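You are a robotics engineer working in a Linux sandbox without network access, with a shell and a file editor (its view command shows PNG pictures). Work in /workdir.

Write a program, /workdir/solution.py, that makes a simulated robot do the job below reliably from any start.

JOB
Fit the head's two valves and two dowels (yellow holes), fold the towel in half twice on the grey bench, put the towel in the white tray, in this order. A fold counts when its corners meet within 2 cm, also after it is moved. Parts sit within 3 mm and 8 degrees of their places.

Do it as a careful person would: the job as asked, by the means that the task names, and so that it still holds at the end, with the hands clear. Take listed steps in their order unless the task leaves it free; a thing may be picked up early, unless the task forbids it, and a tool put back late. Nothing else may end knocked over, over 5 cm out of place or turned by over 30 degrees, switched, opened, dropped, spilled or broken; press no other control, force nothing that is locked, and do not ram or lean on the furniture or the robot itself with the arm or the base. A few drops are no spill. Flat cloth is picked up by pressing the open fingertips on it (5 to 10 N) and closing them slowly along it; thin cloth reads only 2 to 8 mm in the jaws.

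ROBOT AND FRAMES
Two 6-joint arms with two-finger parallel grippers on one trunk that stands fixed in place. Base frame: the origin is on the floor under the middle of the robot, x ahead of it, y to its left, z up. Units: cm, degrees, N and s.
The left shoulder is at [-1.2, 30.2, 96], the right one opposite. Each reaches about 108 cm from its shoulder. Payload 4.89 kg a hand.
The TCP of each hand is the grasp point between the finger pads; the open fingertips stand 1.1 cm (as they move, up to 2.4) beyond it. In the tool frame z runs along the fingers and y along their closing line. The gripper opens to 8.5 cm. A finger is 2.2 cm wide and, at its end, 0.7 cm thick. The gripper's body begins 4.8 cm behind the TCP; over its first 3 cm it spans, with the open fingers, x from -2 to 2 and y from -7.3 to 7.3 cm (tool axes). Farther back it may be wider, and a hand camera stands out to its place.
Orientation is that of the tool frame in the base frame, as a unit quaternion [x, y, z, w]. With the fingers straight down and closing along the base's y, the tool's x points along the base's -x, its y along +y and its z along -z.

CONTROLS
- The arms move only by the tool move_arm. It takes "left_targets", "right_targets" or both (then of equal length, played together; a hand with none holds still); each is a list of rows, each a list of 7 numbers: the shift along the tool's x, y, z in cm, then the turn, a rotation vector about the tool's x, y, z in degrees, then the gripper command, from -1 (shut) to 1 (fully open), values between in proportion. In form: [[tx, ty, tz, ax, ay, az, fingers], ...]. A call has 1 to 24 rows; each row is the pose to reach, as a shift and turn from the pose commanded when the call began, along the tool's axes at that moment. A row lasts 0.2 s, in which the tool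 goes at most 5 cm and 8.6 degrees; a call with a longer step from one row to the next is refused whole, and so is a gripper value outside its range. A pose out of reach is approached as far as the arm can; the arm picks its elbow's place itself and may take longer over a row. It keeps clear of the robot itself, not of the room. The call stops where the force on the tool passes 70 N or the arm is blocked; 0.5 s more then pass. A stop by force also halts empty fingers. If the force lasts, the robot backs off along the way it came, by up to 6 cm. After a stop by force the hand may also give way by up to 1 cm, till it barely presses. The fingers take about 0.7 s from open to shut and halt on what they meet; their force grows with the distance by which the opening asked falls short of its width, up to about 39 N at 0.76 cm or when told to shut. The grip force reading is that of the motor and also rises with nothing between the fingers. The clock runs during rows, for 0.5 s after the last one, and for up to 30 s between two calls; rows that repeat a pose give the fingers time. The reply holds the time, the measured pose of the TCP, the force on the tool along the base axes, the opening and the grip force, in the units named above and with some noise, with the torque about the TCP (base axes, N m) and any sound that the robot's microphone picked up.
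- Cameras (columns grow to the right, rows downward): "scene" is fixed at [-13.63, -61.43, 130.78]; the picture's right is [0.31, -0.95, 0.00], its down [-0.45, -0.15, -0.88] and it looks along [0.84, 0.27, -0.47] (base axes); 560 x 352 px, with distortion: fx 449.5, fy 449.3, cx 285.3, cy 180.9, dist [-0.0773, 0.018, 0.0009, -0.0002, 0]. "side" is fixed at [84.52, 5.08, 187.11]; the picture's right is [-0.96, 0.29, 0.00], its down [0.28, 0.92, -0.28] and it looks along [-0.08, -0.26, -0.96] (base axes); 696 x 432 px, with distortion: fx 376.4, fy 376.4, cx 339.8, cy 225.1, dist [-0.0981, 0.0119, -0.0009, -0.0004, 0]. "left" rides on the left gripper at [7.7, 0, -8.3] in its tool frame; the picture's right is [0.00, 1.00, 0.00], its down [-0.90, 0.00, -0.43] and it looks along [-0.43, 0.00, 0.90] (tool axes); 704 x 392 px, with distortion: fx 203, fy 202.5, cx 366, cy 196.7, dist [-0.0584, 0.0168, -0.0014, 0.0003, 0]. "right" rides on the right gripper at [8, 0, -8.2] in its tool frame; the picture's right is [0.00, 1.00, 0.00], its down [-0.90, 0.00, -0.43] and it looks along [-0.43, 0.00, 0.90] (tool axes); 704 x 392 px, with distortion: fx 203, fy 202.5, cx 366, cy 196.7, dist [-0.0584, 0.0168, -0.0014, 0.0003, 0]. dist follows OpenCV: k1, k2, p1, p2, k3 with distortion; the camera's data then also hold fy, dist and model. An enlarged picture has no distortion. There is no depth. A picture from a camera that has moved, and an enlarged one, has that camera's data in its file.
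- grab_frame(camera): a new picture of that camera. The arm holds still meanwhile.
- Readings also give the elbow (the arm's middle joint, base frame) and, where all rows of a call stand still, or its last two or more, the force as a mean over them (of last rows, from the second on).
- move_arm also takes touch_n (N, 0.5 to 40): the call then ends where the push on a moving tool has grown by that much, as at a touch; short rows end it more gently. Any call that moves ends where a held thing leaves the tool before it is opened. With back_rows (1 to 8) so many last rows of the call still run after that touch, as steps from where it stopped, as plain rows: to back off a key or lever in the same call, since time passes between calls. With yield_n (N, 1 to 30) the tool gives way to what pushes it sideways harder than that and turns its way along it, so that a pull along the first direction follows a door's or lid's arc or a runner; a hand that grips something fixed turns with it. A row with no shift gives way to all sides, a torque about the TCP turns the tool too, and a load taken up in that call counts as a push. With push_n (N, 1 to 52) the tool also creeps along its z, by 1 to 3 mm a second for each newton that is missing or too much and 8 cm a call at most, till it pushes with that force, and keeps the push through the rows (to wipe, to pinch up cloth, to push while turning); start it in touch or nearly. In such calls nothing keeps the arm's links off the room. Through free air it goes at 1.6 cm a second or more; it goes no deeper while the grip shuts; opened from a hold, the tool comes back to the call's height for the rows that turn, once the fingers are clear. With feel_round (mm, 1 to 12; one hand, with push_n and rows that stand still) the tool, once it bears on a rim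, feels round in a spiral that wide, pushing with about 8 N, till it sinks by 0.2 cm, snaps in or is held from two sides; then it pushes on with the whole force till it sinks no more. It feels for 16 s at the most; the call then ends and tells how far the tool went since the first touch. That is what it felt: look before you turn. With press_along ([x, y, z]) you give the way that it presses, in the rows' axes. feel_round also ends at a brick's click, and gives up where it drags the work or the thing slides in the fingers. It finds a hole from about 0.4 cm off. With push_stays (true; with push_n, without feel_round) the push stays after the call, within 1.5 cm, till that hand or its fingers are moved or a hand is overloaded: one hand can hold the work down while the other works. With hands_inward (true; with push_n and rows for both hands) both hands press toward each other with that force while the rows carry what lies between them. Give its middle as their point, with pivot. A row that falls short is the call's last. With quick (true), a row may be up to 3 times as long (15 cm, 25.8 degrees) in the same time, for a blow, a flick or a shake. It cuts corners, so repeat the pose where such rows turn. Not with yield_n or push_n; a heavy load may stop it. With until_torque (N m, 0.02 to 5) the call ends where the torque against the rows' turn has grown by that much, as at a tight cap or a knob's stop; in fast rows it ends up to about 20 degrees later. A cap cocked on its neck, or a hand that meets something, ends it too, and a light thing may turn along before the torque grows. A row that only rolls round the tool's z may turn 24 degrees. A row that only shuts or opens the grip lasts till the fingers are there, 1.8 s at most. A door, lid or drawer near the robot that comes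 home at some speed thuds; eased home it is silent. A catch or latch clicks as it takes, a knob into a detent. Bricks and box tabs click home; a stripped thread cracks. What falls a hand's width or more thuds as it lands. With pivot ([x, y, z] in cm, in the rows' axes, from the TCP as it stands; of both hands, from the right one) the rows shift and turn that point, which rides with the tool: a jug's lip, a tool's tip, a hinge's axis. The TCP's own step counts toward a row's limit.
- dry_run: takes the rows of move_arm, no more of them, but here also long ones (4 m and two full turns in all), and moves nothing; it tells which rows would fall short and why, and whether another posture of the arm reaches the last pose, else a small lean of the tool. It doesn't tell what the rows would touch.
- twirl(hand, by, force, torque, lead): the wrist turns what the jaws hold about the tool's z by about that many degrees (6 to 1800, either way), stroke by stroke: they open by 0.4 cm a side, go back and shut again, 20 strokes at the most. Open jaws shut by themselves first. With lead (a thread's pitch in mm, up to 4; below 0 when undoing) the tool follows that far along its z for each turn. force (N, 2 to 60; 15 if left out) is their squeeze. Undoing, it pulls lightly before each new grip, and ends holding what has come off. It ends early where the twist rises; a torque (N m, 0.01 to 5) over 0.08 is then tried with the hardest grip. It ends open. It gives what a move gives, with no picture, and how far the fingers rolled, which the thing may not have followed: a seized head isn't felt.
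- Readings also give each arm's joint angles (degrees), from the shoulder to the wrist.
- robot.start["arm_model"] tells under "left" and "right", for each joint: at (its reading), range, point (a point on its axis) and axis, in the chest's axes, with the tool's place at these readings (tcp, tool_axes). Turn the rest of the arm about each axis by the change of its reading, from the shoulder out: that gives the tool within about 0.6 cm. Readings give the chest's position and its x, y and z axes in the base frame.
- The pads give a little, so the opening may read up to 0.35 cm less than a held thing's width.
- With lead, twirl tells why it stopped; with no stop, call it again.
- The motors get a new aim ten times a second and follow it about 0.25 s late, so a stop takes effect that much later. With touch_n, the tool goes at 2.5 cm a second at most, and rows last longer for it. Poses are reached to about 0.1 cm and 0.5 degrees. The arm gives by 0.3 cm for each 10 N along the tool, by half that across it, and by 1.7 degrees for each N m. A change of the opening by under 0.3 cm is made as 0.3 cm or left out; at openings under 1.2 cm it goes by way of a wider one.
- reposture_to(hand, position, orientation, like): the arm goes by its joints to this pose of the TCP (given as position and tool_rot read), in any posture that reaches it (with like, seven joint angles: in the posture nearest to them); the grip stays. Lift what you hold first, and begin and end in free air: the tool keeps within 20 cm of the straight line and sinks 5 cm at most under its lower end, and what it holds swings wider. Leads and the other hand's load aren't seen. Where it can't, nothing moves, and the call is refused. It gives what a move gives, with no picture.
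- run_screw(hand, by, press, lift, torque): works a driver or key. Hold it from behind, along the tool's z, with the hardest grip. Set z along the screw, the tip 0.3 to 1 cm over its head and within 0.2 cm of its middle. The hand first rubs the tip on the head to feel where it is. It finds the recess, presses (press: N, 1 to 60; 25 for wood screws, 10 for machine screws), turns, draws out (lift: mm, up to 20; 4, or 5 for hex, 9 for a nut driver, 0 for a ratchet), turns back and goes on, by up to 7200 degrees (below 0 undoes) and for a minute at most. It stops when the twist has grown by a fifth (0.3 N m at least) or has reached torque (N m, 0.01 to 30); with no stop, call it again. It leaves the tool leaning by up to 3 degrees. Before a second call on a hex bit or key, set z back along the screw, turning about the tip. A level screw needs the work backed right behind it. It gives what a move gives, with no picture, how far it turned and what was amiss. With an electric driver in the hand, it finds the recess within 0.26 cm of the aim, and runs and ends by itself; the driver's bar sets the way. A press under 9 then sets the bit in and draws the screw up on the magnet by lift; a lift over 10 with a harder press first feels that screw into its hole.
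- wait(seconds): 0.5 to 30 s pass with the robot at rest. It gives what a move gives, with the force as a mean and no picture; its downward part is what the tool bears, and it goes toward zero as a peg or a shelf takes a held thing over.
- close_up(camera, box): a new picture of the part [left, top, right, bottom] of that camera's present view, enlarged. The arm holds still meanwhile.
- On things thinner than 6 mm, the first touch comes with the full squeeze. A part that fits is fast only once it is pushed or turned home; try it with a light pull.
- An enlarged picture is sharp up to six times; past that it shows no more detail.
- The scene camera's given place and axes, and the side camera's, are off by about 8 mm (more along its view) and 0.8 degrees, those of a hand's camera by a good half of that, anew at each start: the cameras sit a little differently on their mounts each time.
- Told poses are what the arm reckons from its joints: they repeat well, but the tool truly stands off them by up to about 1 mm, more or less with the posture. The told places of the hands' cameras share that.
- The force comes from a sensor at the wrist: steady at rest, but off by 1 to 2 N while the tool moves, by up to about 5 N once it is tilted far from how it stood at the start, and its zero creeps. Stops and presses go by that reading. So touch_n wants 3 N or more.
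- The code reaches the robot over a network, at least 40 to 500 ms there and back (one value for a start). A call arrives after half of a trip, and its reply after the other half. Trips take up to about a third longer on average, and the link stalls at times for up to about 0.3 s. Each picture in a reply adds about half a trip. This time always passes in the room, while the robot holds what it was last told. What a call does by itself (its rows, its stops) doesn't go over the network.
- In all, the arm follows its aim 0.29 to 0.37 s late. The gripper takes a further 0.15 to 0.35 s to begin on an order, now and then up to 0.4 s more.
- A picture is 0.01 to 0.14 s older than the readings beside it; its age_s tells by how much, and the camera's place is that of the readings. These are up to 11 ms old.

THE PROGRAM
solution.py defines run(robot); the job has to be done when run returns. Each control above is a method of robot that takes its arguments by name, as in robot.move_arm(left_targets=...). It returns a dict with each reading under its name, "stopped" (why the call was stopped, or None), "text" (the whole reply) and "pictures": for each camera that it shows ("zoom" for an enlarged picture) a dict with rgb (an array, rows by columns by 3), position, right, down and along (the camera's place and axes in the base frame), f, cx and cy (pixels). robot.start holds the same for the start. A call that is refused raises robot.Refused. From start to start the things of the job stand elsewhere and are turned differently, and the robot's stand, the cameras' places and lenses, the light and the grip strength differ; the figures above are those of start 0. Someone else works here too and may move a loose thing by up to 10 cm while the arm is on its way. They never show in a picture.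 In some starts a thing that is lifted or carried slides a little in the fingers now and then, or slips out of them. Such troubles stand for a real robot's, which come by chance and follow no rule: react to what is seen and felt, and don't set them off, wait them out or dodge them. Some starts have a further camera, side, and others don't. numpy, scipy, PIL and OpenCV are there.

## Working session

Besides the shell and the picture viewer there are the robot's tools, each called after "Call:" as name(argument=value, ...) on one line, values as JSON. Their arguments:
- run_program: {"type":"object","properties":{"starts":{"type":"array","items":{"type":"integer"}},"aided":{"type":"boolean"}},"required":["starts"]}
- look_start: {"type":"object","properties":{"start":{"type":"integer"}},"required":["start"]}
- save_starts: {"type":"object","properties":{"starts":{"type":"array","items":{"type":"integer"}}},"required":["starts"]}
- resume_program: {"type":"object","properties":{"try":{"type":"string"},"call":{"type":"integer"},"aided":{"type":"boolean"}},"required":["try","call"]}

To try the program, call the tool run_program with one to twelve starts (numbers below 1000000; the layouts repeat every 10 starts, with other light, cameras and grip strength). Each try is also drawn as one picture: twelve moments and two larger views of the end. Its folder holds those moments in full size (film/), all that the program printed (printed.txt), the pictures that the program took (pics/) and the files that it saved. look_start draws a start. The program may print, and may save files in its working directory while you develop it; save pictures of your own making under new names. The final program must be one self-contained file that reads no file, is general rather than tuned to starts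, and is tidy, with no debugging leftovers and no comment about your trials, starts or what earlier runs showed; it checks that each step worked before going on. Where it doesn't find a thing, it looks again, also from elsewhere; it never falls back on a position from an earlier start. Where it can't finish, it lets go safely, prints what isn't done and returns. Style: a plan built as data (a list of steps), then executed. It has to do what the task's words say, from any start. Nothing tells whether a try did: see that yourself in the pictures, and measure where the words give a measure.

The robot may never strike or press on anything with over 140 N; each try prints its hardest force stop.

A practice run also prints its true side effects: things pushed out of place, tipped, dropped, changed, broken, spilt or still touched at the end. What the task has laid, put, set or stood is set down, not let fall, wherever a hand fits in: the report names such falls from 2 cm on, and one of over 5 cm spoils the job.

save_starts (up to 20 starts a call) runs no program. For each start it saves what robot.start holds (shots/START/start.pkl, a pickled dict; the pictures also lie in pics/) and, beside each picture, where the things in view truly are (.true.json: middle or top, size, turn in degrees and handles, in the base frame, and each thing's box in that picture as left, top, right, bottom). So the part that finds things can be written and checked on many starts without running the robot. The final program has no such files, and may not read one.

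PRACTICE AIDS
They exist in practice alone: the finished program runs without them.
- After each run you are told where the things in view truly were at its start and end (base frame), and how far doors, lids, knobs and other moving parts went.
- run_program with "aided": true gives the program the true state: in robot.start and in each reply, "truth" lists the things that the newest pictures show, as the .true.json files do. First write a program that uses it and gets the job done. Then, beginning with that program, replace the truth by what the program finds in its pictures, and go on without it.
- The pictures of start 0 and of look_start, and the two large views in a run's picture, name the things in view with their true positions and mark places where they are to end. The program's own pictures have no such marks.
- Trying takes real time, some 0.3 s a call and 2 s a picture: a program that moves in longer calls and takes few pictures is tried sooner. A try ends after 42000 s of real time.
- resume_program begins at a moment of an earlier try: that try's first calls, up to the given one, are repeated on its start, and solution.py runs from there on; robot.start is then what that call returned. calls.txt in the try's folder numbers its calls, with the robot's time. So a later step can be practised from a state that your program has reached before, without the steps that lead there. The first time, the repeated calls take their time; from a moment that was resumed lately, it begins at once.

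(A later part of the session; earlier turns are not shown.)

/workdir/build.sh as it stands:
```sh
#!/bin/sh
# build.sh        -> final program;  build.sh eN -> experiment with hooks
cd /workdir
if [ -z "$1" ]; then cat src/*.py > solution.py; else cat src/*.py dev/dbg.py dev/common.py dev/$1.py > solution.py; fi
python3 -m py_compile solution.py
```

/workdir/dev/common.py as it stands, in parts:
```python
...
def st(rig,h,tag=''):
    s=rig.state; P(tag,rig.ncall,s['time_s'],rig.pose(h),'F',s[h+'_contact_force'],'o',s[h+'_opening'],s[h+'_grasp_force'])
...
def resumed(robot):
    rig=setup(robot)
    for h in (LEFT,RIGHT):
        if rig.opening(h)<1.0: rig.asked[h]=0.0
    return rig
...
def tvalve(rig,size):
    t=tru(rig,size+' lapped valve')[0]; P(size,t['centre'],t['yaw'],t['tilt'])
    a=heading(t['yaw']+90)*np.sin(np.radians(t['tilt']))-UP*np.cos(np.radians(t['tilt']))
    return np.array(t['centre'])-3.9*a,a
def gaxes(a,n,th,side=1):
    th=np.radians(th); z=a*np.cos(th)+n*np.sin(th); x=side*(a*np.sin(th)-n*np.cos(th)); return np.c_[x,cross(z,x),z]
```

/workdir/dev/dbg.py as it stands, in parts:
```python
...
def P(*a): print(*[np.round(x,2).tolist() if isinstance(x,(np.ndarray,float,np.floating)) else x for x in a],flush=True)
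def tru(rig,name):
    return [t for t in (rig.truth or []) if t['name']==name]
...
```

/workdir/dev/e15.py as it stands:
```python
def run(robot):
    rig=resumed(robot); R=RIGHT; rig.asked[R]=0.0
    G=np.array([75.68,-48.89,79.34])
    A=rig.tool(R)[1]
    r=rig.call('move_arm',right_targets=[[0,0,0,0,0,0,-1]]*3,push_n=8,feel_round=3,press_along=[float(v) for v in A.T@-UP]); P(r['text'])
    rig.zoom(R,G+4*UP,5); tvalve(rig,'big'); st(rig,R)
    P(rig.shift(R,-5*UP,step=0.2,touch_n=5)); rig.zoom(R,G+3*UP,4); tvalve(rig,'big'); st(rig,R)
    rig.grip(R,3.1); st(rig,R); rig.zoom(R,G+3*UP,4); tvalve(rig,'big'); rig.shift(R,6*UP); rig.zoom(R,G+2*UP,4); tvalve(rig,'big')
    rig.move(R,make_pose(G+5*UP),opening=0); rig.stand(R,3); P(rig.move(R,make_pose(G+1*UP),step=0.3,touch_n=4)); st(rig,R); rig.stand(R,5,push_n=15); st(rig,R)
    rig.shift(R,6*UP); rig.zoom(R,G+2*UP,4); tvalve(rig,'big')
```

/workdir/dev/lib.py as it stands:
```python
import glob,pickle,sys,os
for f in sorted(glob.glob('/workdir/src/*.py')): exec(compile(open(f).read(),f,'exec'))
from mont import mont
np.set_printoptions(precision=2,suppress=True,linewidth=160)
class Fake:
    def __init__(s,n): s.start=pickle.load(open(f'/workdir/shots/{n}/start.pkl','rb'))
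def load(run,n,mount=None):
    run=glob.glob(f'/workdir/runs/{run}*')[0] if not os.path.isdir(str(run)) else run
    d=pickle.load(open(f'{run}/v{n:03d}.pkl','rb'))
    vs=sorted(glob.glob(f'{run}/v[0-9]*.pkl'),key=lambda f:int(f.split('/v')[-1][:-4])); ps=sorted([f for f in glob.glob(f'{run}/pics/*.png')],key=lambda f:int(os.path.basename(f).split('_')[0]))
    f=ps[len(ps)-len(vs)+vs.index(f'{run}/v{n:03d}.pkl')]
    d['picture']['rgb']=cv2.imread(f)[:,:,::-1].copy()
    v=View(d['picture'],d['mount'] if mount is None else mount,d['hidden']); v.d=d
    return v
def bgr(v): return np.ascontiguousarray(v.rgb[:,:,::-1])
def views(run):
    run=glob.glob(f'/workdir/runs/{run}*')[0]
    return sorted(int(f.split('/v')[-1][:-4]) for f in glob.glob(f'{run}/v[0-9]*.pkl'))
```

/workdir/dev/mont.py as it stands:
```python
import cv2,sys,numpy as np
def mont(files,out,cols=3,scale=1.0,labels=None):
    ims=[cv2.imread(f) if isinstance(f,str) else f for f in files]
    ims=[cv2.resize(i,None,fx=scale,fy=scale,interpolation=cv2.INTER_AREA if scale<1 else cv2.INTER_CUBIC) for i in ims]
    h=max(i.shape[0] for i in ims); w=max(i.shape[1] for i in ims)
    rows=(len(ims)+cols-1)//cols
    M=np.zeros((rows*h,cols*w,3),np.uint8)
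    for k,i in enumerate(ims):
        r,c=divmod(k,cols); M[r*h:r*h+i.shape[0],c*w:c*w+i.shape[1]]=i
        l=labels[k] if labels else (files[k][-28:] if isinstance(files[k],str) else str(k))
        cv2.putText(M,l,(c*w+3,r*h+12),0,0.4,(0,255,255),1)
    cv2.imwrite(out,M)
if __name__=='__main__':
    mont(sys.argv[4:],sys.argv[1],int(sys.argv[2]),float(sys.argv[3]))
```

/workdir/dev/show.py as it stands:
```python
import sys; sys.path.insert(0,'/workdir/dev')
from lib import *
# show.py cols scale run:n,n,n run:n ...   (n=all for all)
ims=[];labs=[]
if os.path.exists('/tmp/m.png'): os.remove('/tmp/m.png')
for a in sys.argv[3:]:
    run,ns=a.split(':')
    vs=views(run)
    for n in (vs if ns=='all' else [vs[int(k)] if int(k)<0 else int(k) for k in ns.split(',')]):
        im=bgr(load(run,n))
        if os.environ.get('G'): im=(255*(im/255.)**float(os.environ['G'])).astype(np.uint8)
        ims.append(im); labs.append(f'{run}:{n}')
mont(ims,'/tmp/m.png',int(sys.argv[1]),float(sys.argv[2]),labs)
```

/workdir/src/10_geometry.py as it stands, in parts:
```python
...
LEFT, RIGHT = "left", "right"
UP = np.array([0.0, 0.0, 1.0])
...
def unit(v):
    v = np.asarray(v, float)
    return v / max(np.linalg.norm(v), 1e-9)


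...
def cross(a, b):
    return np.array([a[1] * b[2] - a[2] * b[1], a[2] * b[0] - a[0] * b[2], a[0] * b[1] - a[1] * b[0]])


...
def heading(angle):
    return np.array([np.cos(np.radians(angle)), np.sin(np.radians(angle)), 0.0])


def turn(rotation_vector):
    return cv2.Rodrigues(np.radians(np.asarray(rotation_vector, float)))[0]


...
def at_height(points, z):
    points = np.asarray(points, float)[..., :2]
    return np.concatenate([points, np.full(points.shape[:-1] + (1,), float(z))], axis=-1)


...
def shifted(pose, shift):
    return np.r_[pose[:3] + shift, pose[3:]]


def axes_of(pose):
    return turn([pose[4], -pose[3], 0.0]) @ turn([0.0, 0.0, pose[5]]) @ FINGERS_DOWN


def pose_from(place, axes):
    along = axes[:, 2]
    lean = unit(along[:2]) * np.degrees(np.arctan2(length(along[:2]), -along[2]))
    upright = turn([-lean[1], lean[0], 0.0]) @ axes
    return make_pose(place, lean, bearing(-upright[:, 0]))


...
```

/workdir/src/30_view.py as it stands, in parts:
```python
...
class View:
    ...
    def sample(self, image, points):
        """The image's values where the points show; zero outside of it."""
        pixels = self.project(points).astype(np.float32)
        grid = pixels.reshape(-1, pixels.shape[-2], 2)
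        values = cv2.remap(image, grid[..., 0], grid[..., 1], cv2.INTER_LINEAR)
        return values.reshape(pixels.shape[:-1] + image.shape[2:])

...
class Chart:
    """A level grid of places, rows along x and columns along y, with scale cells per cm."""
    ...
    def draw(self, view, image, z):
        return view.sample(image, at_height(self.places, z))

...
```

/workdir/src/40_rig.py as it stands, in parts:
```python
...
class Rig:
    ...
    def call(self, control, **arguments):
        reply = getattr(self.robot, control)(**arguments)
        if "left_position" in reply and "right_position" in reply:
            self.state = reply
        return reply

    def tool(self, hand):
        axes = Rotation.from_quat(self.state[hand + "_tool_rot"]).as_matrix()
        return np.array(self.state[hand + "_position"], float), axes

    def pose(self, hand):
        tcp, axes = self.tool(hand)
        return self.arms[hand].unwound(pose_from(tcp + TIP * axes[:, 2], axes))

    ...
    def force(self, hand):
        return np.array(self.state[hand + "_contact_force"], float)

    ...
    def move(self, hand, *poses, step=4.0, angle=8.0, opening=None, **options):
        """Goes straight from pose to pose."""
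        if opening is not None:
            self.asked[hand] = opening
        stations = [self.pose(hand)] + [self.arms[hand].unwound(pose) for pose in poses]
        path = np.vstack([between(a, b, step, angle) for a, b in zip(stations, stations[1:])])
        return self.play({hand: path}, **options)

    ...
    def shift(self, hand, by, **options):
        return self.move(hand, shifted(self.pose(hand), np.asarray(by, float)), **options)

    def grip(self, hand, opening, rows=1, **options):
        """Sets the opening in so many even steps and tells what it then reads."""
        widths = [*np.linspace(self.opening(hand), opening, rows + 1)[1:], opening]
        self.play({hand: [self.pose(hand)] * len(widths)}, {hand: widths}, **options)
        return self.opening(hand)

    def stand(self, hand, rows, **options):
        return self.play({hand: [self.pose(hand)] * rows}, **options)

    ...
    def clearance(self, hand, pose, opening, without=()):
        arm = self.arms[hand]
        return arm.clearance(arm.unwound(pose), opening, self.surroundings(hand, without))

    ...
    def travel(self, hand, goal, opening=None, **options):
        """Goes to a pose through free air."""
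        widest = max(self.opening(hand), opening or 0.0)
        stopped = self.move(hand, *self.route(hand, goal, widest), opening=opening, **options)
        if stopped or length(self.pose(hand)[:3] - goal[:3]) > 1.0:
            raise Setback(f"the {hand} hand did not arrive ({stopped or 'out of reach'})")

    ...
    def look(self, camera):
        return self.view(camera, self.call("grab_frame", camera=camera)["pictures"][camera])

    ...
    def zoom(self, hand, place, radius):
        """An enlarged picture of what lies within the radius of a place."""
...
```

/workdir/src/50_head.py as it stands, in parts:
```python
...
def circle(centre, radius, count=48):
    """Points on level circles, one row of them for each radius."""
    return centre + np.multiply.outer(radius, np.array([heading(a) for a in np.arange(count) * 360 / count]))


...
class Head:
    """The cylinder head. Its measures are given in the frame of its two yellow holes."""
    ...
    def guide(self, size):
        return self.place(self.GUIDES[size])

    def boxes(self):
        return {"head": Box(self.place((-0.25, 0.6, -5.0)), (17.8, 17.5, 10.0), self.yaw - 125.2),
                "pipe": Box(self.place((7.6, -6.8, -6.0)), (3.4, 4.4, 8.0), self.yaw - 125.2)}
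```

View /tmp/m.png

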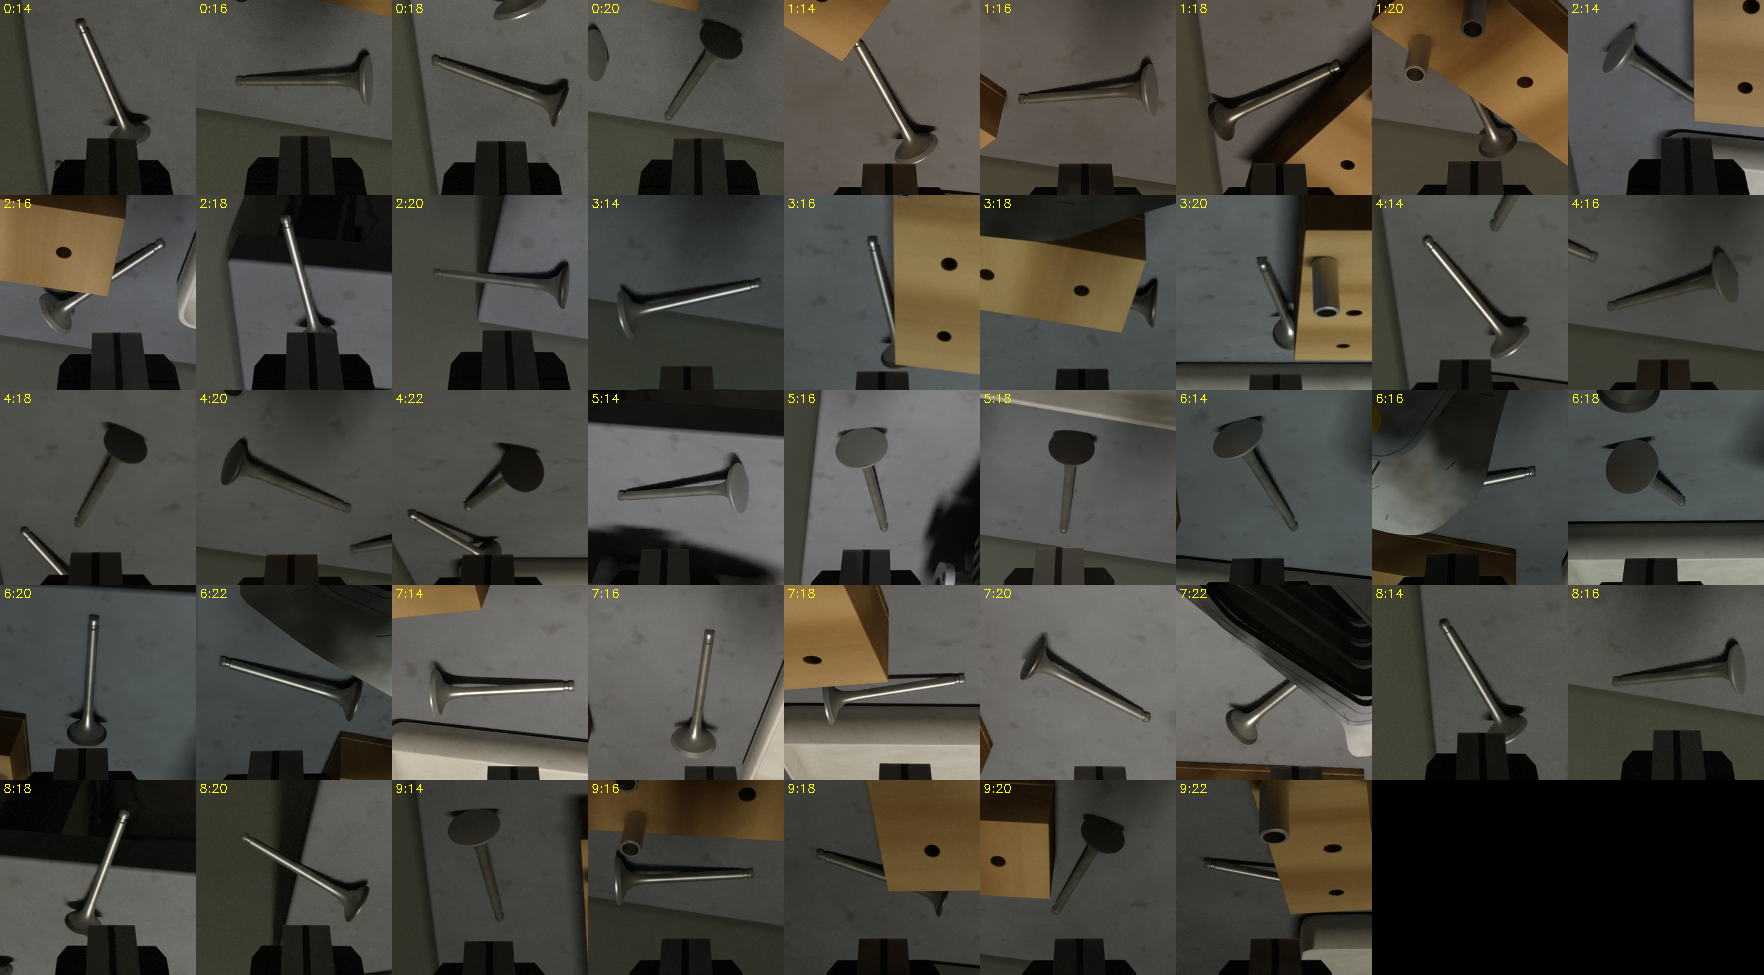

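```bash
cd /workdir && cat > dev/e16.py <<'E'
def run(robot):
    rig=resumed(robot); R=RIGHT; rig.asked[R]=0.0
    G=np.array([75.68,-48.89,79.0])
    loc=np.array([7.7*np.sin(np.radians(32)),0,7.7*np.cos(np.radians(32))-0.6])
    def tip(): p=rig.pose(R); return p[:3]+axes_of(p)@loc
    for dx,dy in [(0,0),(.1,0),(0,.1),(-.1,0),(0,-.1),(.1,.1),(-.1,.1),(-.1,-.1),(.1,-.1),(.2,0),(0,.2),(-.2,0),(0,-.2),(.2,-.1),(.2,.1),(.1,-.2),(-.1,-.2),(-.2,-.1),(-.2,.1)]:
        g=G+[dx,dy,0.5]
        for k in range(2): rig.shift(R,g-tip(),step=1)
        t0=tip()-G
        s=rig.shift(R,-1.3*UP,step=0.15,touch_n=3); t1=tip()-G
        f=rig.force(R); rig.look(R); t=tru(rig,'big lapped valve')[0]
        P((dx,dy),t0,t1,'HIT' if s else 'IN',f,t['centre'],t['tilt'],rig.pose(R)[3:])
        rig.shift(R,(0.5-t1[2])*UP,step=0.5)
E
./build.sh e16
```

```text
(no output)
```

Call:
resume_program(try="016_start5", call=28, aided=true)

```text
start 5: the program ran to its end; ended at 137 s after 97 calls; force stops 0; side effects: clean intake is still touched; picture: runs/018_start5/film.png
truly, at the start (base frame, cm): scraped cylinder head middle [75.7, -48.3, 78.0], turned -90.0 degrees; big lapped valve middle [60.9, -47.3, 73.8], turned -162.0 degrees; small lapped valve middle [92.4, -68.5, 73.7], turned -175.0 degrees; dowel sleeve middle [64.6, -63.1, 77.6], turned -101.0 degrees; dowel sleeve middle [63.9, -66.5, 77.6], turned -101.0 degrees; towel middle [83.0, -3.6, 74.7], its own corners [[80.9, -6.7, 73.1], [88.9, -13.1, 75.4], [98.5, -2.0, 73.2], [74.7, 9.6, 73.1]], 31% lying open; grey bench top [83.4, -28.8, 73.0], turned -90.0 degrees; white tray top [95.9, -47.5, 73.4], turned -90.0 degrees; valve block middle [69.0, -65.7, 75.2], turned -101.0 degrees
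truly, at the end (base frame, cm): scraped cylinder head middle [75.7, -48.3, 78.0], turned -90.0 degrees; big lapped valve middle [75.3, -48.8, 83.4], turned 69.0 degrees; small lapped valve middle [92.4, -68.5, 73.7], turned -175.0 degrees; dowel sleeve middle [64.6, -63.1, 77.6], turned -101.0 degrees; dowel sleeve middle [63.9, -66.5, 77.6], turned -101.0 degrees; towel middle [83.0, -3.6, 74.7], its own corners [[80.9, -6.7, 73.1], [88.9, -13.1, 75.4], [98.5, -2.0, 73.2], [74.7, 9.6, 73.1]], 31% lying open; grey bench top [83.4, -28.8, 73.0], turned -90.0 degrees; white tray top [95.9, -47.5, 73.4], turned -90.0 degrees; valve block middle [69.0, -65.7, 75.2], turned -101.0 degrees; white tray middle [95.9, -47.5, 74.4], turned -90.0 degrees
(0, 0) [0.01, -0.03, 0.5] [-0.05, -0.06, 0.01] HIT [0.3, -1.4, 0.5] [75.6, -49.0, 82.9] 1 [29.87, -10.9, -20.35]
(0.1, 0) [0.15, -0.01, 0.5] [0.15, 0.08, 0.0] HIT [-0.1, -1.1, -0.1] [75.8, -48.9, 82.9] 1 [29.89, -10.79, -20.35]
(0, 0.1) [0.03, 0.07, 0.49] [-0.03, 0.08, -0.03] HIT [0.0, -1.1, 0.2] [75.6, -48.9, 82.9] 1 [29.89, -10.79, -20.35]
(-0.1, 0) [-0.13, -0.03, 0.59] [-0.14, -0.01, -0.01] HIT [-0.1, -1.3, 0.0] [75.5, -49.0, 82.9] 1 [29.89, -10.79, -20.35]
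(0, -0.1) [-0.02, -0.11, 0.48] [-0.02, -0.13, -0.01] HIT [0.4, -1.1, -0.5] [75.6, -49.1, 82.9] 1 [29.89, -10.79, -20.35]
(0.1, 0.1) [0.11, 0.11, 0.49] [0.12, 0.1, -0.03] HIT [-0.1, -1.7, 0.0] [75.7, -48.8, 82.9] 1 [29.89, -10.79, -20.35]
(-0.1, 0.1) [-0.08, 0.11, 0.49] [-0.06, 0.1, -0.02] HIT [0.4, -1.2, 0.1] [75.5, -48.8, 82.9] 1 [29.89, -10.79, -20.35]
(-0.1, -0.1) [-0.18, -0.1, 0.56] [-0.16, -0.11, -0.01] HIT [-0.3, -1.0, 0.1] [75.4, -49.0, 82.9] 1 [29.89, -10.79, -20.35]
(0.1, -0.1) [0.11, -0.12, 0.5] [0.09, -0.08, -0.01] HIT [-0.1, -1.2, 0.5] [75.7, -49.0, 82.9] 1 [29.89, -10.79, -20.35]
(0.2, 0) [0.22, 0.02, 0.47] [0.16, 0.02, -0.02] HIT [0.3, -1.4, 0.5] [75.7, -48.9, 82.9] 1 [29.89, -10.79, -20.35]
(0, 0.2) [0.02, 0.24, 0.45] [0.01, 0.25, -0.02] HIT [0.0, -0.7, 0.2] [75.6, -48.7, 82.9] 1 [29.89, -10.79, -20.35]
(-0.2, 0) [-0.16, -0.09, 0.47] [-0.16, -0.08, 0.0] HIT [0.2, -0.6, 0.1] [75.4, -49.0, 82.9] 1 [29.89, -10.79, -20.35]
(0, -0.2) [0.03, -0.14, 0.48] [0.06, -0.24, -0.01] HIT [0.3, -1.4, 0.5] [75.6, -49.2, 82.9] 1 [29.89, -10.79, -20.35]
(0.2, -0.1) [0.28, -0.16, 0.47] [0.28, -0.14, -0.02] HIT [-0.5, -0.9, 0.2] [75.8, -49.1, 82.9] 1 [29.89, -10.79, -20.35]
(0.2, 0.1) [0.17, 0.18, 0.46] [0.16, 0.18, 0.0] HIT [0.2, -1.5, 0.5] [75.7, -48.8, 82.9] 1 [29.89, -10.79, -20.35]
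(0.1, -0.2) [0.1, -0.2, 0.48] [0.11, -0.22, -0.02] HIT [-0.1, -1.0, -0.4] [75.7, -49.2, 82.9] 1 [29.89, -10.79, -20.35]
(-0.1, -0.2) [-0.08, -0.21, 0.48] [-0.07, -0.22, -0.01] HIT [-0.2, -1.1, 0.2] [75.5, -49.2, 82.9] 1 [29.89, -10.79, -20.35]
(-0.2, -0.1) [-0.19, -0.12, 0.48] [-0.25, -0.13, 0.01] HIT [-0.1, -1.4, 0.0] [75.3, -49.1, 82.9] 1 [29.89, -10.79, -20.35]
(-0.2, 0.1) [-0.23, 0.11, 0.47] [-0.26, 0.14, -0.03] HIT [0.4, -0.6, 0.6] [75.3, -48.8, 82.9] 1 [29.89, -10.79, -20.35]
```

```bash
cd /workdir && cat > /tmp/a.py <<'E'
import sys,time; sys.path.insert(0,'/workdir/dev')
from lib import *
cal=pickle.load(open('/workdir/dev/cal015.pkl','rb'))
ims=[]
for s in (5,7,1):
  holes,mount=cal[s]; head=Head(holes); run=f'015_start{s}'
  hs=[int(l.split()[1]) for l in open(f'/workdir/runs/{run}/printed.txt') if l.startswith('head')]
  for size in ('big','small'):
    for n in hs:
        v=load(run,n,mount); G=head.guide(size); ch=Chart(G[:2]-1.1,G[:2]+1.1,100)
        im=ch.draw(v,cv2.GaussianBlur(bgr(v),(0,0),0.8),G[2]); im=(255*np.clip(im/40.,0,1)**0.7).astype(np.uint8)
        cv2.circle(im,(110,110),1,(0,255,0)); ims.append(im)
mont(ims,'/tmp/m.png',8,1)
E
python3 /tmp/a.py
```

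```text
(no output)
```

View /tmp/m.png

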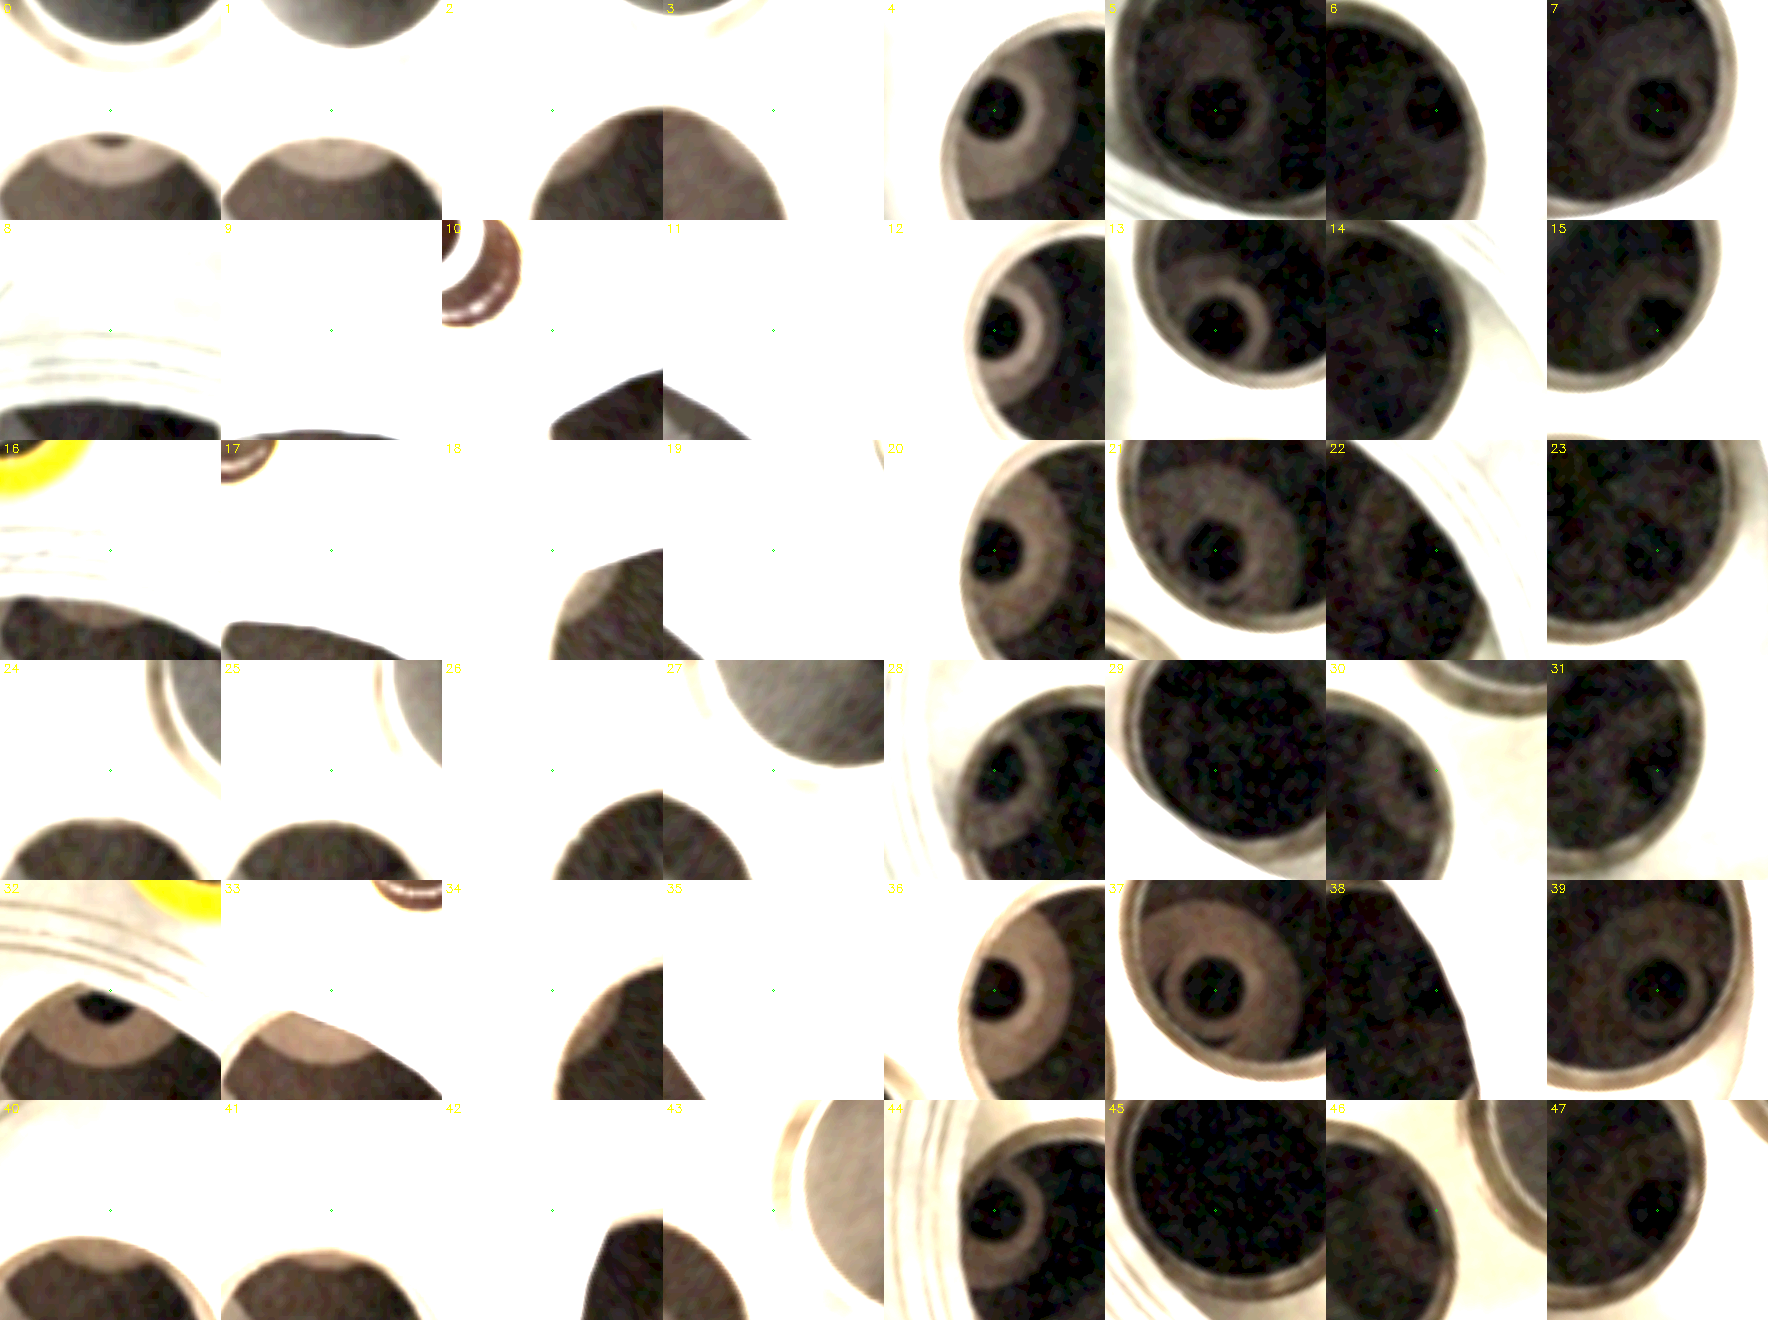

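```bash
cd /workdir && cat > /tmp/a.py <<'E'
import sys,time; sys.path.insert(0,'/workdir/dev')
from lib import *
cal=pickle.load(open('/workdir/dev/cal015.pkl','rb'))
def tv(v,size):
    t=[t for t in v.d['truth'] if t['name']==size+' lapped valve'][0]
    a=heading(t['yaw']+90)*np.sin(np.radians(t['tilt']))-UP*np.cos(np.radians(t['tilt']))
    return np.array(t['centre'])-3.9*a,a
ims=[]
def strip(v,face,a):
    c=unit(cross(a,face+3*a-v.place)); ch=Chart((-1.6,-1),(1.6,9),80)
    im=v.sample(bgr(v),face+ch.places[...,:1]*c+ch.places[...,1:]*a); im=(255*(im/255.)**0.6).astype(np.uint8)
    for d in range(0,9):
        cv2.circle(im,(80+80*d,128),1,(0,0,255))
    ims.append(im)
for s,n,size in [(7,14,'big'),(9,16,'big'),(3,14,'big'),(7,20,'small'),(6,22,'small'),(8,20,'small')]:
    v=load(f'015_start{s}',n,cal[s][1]); strip(v,*tv(v,size))
for n in (20,26):
    v=load('016',n); p=v.d['poses']['right']; A=axes_of(p); a=A@[np.sin(np.radians(32)),0,np.cos(np.radians(32))]
    strip(v,p[:3]-0.6*A[:,2]-0.1*a,a)
mont(ims,'/tmp/m.png',2,1)
E
python3 /tmp/a.py
```

```text
(no output)
```

View /tmp/m.png

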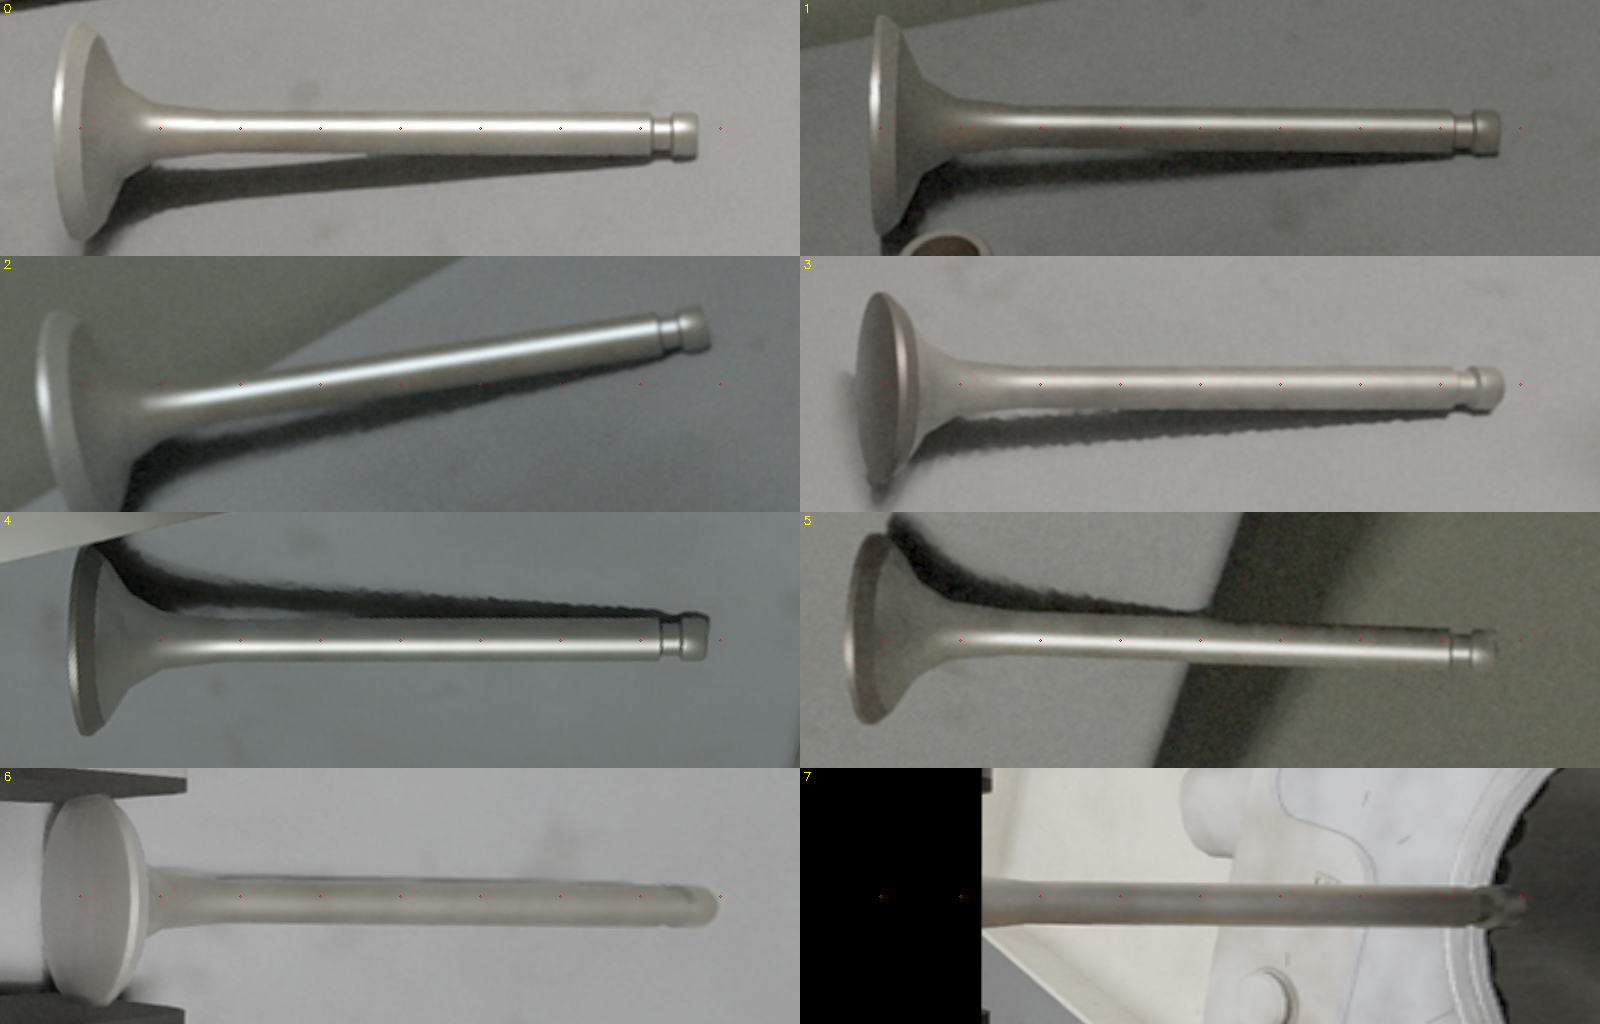

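```bash
cd /workdir && cat > dev/e17.py <<'E'
def run(robot):
    rig=resumed(robot); R=RIGHT; rig.asked[R]=0.0
    G=np.array([75.68,-48.89,79.0])+[0.16,0.04,0]
    loc=np.array([7.7*np.sin(np.radians(32)),0,7.7*np.cos(np.radians(32))-0.6])
    def tip(): p=rig.pose(R); return p[:3]+axes_of(p)@loc
    A0=axes_of(rig.pose(R)); u=heading(-20)
    def at(t,phi):
        A=turn(cross(UP,u)*phi)@A0; return pose_from(t-A@loc,A)
    def rep(tag):
        f=rig.force(R); rig.look(R); t=tru(rig,'big lapped valve')[0]; P('  ',tag,tip()-G,f,t['centre'],t['tilt'])
    def press(poses,n,**k):
        A=rig.tool(R)[1]; return rig.move(R,*poses,push_n=n,press_along=[float(v) for v in A.T@-UP],**k)
    for dx,dy in [(0,0),(.15,0),(0,.15),(-.15,0),(0,-.15)]:
        g=G+[dx,dy,0]; P('try',dx,dy)
        rig.move(R,at(g-0.45*u+0.5*UP,10),step=0.5,angle=4); rep('above')
        rig.shift(R,-1.0*UP,step=0.15,touch_n=3); rep('touch')
        z=tip()[2]
        press([at(at_height(g+0.2*u,z),10)],3,step=0.06); rep('drag')
        z=tip()[2]
        press([at(at_height(g+0.1*u,z),0)],3,angle=0.8); rep('upright')
        s=rig.shift(R,-1.0*UP,step=0.15,touch_n=5); rep('HIT' if s else 'IN')
        rig.shift(R,(G[2]+0.5-tip()[2])*UP,step=0.5)
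E
./build.sh e17
```

```text
(no output)
```

Call:
resume_program(try="016_start5", call=28, aided=true)

```text
start 5: the program ran to its end; ended at 108 s after 57 calls; force stops 0; side effects: clean intake is still touched; picture: runs/019_start5/film.png
truly, at the start (base frame, cm): scraped cylinder head middle [75.7, -48.3, 78.0], turned -90.0 degrees; big lapped valve middle [60.9, -47.3, 73.8], turned -162.0 degrees; small lapped valve middle [92.4, -68.5, 73.7], turned -175.0 degrees; dowel sleeve middle [64.6, -63.1, 77.6], turned -101.0 degrees; dowel sleeve middle [63.9, -66.5, 77.6], turned -101.0 degrees; towel middle [83.0, -3.6, 74.7], its own corners [[80.9, -6.7, 73.1], [88.9, -13.1, 75.4], [98.5, -2.0, 73.2], [74.7, 9.6, 73.1]], 31% lying open; grey bench top [83.4, -28.8, 73.0], turned -90.0 degrees; white tray top [95.9, -47.5, 73.4], turned -90.0 degrees; valve block middle [69.0, -65.7, 75.2], turned -101.0 degrees
truly, at the end (base frame, cm): scraped cylinder head middle [75.7, -48.3, 78.0], turned -90.0 degrees; big lapped valve middle [75.3, -48.9, 83.5], turned 69.0 degrees; small lapped valve middle [92.4, -68.5, 73.7], turned -175.0 degrees; dowel sleeve middle [64.6, -63.1, 77.6], turned -101.0 degrees; dowel sleeve middle [63.9, -66.5, 77.6], turned -101.0 degrees; towel middle [83.0, -3.6, 74.7], its own corners [[80.9, -6.7, 73.1], [88.9, -13.1, 75.4], [98.5, -2.0, 73.2], [74.7, 9.6, 73.1]], 31% lying open; grey bench top [83.4, -28.8, 73.0], turned -90.0 degrees; white tray top [95.9, -47.5, 73.4], turned -90.0 degrees; valve block middle [69.0, -65.7, 75.2], turned -101.0 degrees; white tray middle [95.9, -47.5, 74.4], turned -90.0 degrees
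try 0 0
   above [-0.45, 0.09, 0.52] [-0.1, -0.8, -0.3] [76.0, -49.1, 83.4] 10
   touch [-0.45, 0.08, 0.01] [0.4, -1.0, 0.7] [76.0, -49.0, 82.9] 10
   drag [0.26, -0.1, -0.17] [0.5, -0.7, 1.3] [76.4, -49.1, 82.8] 14
   upright [0.1, 0.01, -0.04] [1.7, -1.5, 4.6] [75.7, -48.8, 82.9] 2
   HIT [0.05, 0.01, -0.04] [0.4, -1.1, 0.4] [75.7, -48.8, 82.9] 2
try 0.15 0
   above [-0.29, 0.1, 0.48] [-0.2, -0.4, -0.2] [76.0, -49.0, 83.4] 12
   touch [-0.27, 0.12, -0.03] [0.3, -0.9, 0.1] [76.0, -49.0, 82.9] 13
   drag [0.3, -0.1, -0.16] [0.3, -0.2, 2.4] [76.4, -49.1, 82.8] 16
   upright [0.2, -0.01, -0.03] [0.9, -0.4, 2.5] [75.7, -48.8, 82.9] 5
   HIT [0.22, -0.02, -0.03] [0.5, -0.8, 0.1] [75.7, -48.8, 82.9] 5
try 0 0.15
   above [-0.35, 0.26, 0.46] [0.3, -1.0, -0.2] [75.7, -48.8, 83.4] 15
   touch [-0.39, 0.27, -0.12] [-0.1, -1.3, 0.8] [75.7, -48.8, 82.8] 15
   drag [0.12, 0.11, -0.25] [-0.1, -1.3, 2.1] [76.0, -48.8, 82.8] 19
   upright [0.16, 0.15, -0.06] [1.9, -0.7, 3.9] [75.3, -48.6, 82.9] 9
   HIT [0.17, 0.14, -0.07] [0.1, -0.9, -0.1] [75.3, -48.6, 82.9] 9
try -0.15 0
   above [-0.66, 0.17, 0.52] [0.7, -0.7, -0.7] [75.6, -48.9, 83.4] 13
   touch [-0.7, 0.2, -0.07] [-0.3, -0.8, 0.5] [75.5, -48.9, 82.9] 13
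   drag [-0.02, -0.09, -0.24] [0.0, -0.1, 2.2] [75.9, -49.1, 82.8] 19
   upright [0.09, -0.05, -0.09] [0.2, -1.4, 3.9] [75.2, -48.8, 82.9] 8
   HIT [0.08, -0.04, -0.1] [0.8, -1.3, 0.9] [75.2, -48.8, 82.9] 8
try 0 -0.15
   above [-0.37, -0.02, 0.49] [0.7, -0.6, -0.7] [75.7, -49.1, 83.5] 15
   touch [-0.44, -0.0, -0.11] [0.0, -0.5, 0.6] [75.7, -49.0, 82.8] 16
   drag [0.17, -0.18, -0.3] [-0.4, -0.6, 1.7] [76.0, -49.1, 82.8] 20
   upright [0.13, -0.2, -0.09] [2.0, -1.1, 4.8] [75.3, -48.9, 82.9] 9
   HIT [0.14, -0.21, -0.1] [0.3, -0.7, 1.0] [75.3, -48.9, 82.9] 9
```

```bash
cd /workdir && cat > dev/e18.py <<'E'
def run(robot):
    rig=resumed(robot); R=RIGHT
    rig.mounts[R]=np.array([0.264, 0.249, -0.61, 0.867, 0.681, 0.368]); head=Head(np.array([[70.534, -51.308, 82.986], [77.964, -46.082, 82.986]])); rig.obstacles.update(head.boxes())
    rig.look(R)
    face,a=tvalve(rig,'big'); n=unit(-UP+a*a[2]); th=55; d=2.9
    A=gaxes(a,n,th,-1); g=pose_from(face+d*a+0.35*A[:,2],A); P(g,rig.clearance(R,g,2))
    rig.travel(R,shifted(g,3*UP),opening=2); rig.zoom(R,face+3*a,6)
    rig.move(R,g,step=1,touch_n=4); st(rig,R); rig.zoom(R,face+3*a,5)
    rig.grip(R,0); st(rig,R,'shut'); rig.zoom(R,face+3*a,5); tvalve(rig,'big')
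    p=rig.pose(R); loc=axes_of(p).T@(face+7.8*a-p[:3])
    def tip(): p=rig.pose(R); return p[:3]+axes_of(p)@loc
    rig.shift(R,4*UP,step=1); rig.zoom(R,face+3*a+4*UP,5); tvalve(rig,'big'); st(rig,R)
    G=head.guide('big')-0.35*UP
    def rep(tag):
        f=rig.force(R); rig.zoom(R,G+5*UP,5); t=tru(rig,'big lapped valve')[0]; P('  ',rig.ncall,rig.state['time_s'],tag,tip()-G,f,t['centre'],t['tilt'])
    A2=gaxes(-UP,heading(-20),th,-1); h=pose_from(G-A2@loc,A2)
    rig.shift(R,14*UP); rig.travel(R,shifted(h,6*UP)); rig.stand(R,2); rep('over')
    rig.move(R,shifted(h,0.5*UP),step=1,touch_n=4); rep('near')
    P(rig.shift(R,-1.3*UP,step=0.15,touch_n=4)); rep('touch')
    A=rig.tool(R)[1]
    r=rig.call('move_arm',right_targets=[[0,0,0,0,0,0,-1]]*3,push_n=8,feel_round=4,press_along=[float(v) for v in A.T@-UP]); rep('felt')
    rig.grip(R,1.0); rep('loose')
    rig.grip(R,3.5); rep('open')
    rig.shift(R,6*UP); rep('away')
E
./build.sh e18; sed -n 10,17p runs/016_start5/calls.txt
```

```text
10 15.4 s move_arm
11 15.6 s close_up
12 17.6 s move_arm
13 17.8 s grab_frame
14 21.2 s move_arm
15 24.5 s move_arm
16 24.7 s close_up
17 26.7 s move_arm
```

Call:
resume_program(try="016_start5", call=13, aided=true)

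```text
start 5: the program crashed; ended at 18 s after 2 calls; force stops 0; side effects: none; picture: runs/020_start5/film.png
truly, at the start (base frame, cm): scraped cylinder head middle [75.7, -48.3, 78.0], turned -90.0 degrees; big lapped valve middle [60.9, -47.3, 73.8], turned -162.0 degrees; small lapped valve middle [92.4, -68.5, 73.7], turned -175.0 degrees; dowel sleeve middle [64.6, -63.1, 77.6], turned -101.0 degrees; dowel sleeve middle [63.9, -66.5, 77.6], turned -101.0 degrees; towel middle [83.0, -3.6, 74.7], its own corners [[80.9, -6.7, 73.1], [88.9, -13.1, 75.4], [98.5, -2.0, 73.2], [74.7, 9.6, 73.1]], 31% lying open; grey bench top [83.4, -28.8, 73.0], turned -90.0 degrees; white tray top [95.9, -47.5, 73.4], turned -90.0 degrees; valve block middle [69.0, -65.7, 75.2], turned -101.0 degrees
truly, at the end (base frame, cm): scraped cylinder head middle [75.7, -48.3, 78.0], turned -90.0 degrees; big lapped valve middle [60.9, -47.3, 73.8], turned -162.0 degrees; small lapped valve middle [92.4, -68.5, 73.7], turned -175.0 degrees; dowel sleeve middle [64.6, -63.1, 77.6], turned -101.0 degrees; dowel sleeve middle [63.9, -66.5, 77.6], turned -101.0 degrees; towel middle [83.0, -3.6, 74.7], its own corners [[80.9, -6.7, 73.1], [88.9, -13.1, 75.4], [98.5, -2.0, 73.2], [74.7, 9.6, 73.1]], 31% lying open; grey bench top [83.4, -28.8, 73.0], turned -90.0 degrees; white tray top [95.9, -47.5, 73.4], turned -90.0 degrees; valve block middle [69.0, -65.7, 75.2], turned -101.0 degrees; white tray middle [95.9, -47.5, 74.4], turned -90.0 degrees
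big [60.9, -47.3, 73.8] -162.0 82
[60.64, -46.51, 73.63, 8.34, -25.68, -72.0] -1.55
Traceback (most recent call last):
  File "solution.py", line 655, in run
    rig.travel(R,shifted(g,3*UP),opening=2); rig.zoom(R,face+3*a,6)
    ~~~~~~~~~~^^^^^^^^^^^^^^^^^^^^^^^^^^^^^
  File "solution.py", line 425, in travel
    stopped = self.move(hand, *self.route(hand, goal, widest), opening=opening, **options)
                               ~~~~~~~~~~^^^^^^^^^^^^^^^^^^^^
  File "solution.py", line 397, in route
    raise Setback(f"the {hand} hand has no room at {np.round(goal[:3])}")
<run_path>.Setback: the right hand has no room at [ 61. -47.  77.]
```

```bash
cd /workdir && G=0.7 python3 dev/show.py 4 0.6 020:all
```

```text
(no output)
```

View /tmp/m.png

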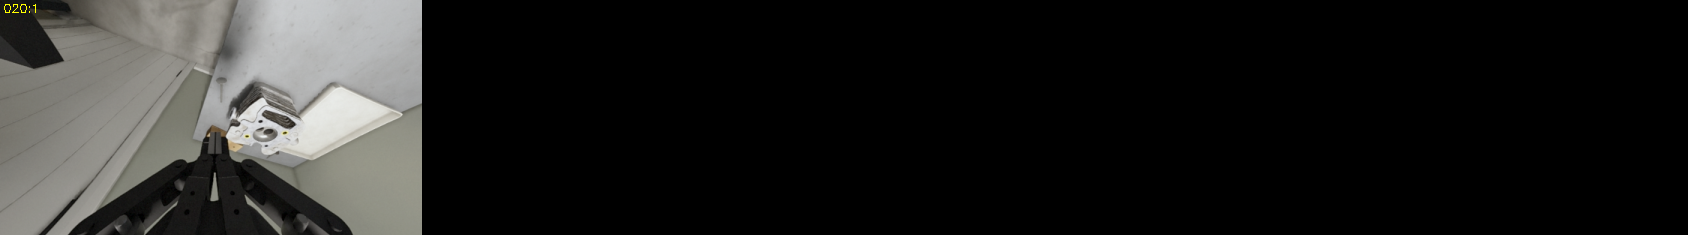

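```bash
cd /workdir && sed -i 's/n=unit(-UP+a\*a\[2\]); th=55; d=2.9/n=unit(-UP+a*a[2]); n=unit(n+0.27*heading(18)); th=55; d=2.9/; s/0.35\*A\[:,2\],A); P/0.1*A[:,2],A); P/; s/rig.grip(R,0); st(rig,R,.shut.)/rig.grip(R,0.8); rig.shift(R,0.5*A[:,2],step=0.1,touch_n=3); st(rig,R); rig.grip(R,0); st(rig,R,"shut")/' dev/e18.py && ./build.sh e18
```

```text
(no output)
```

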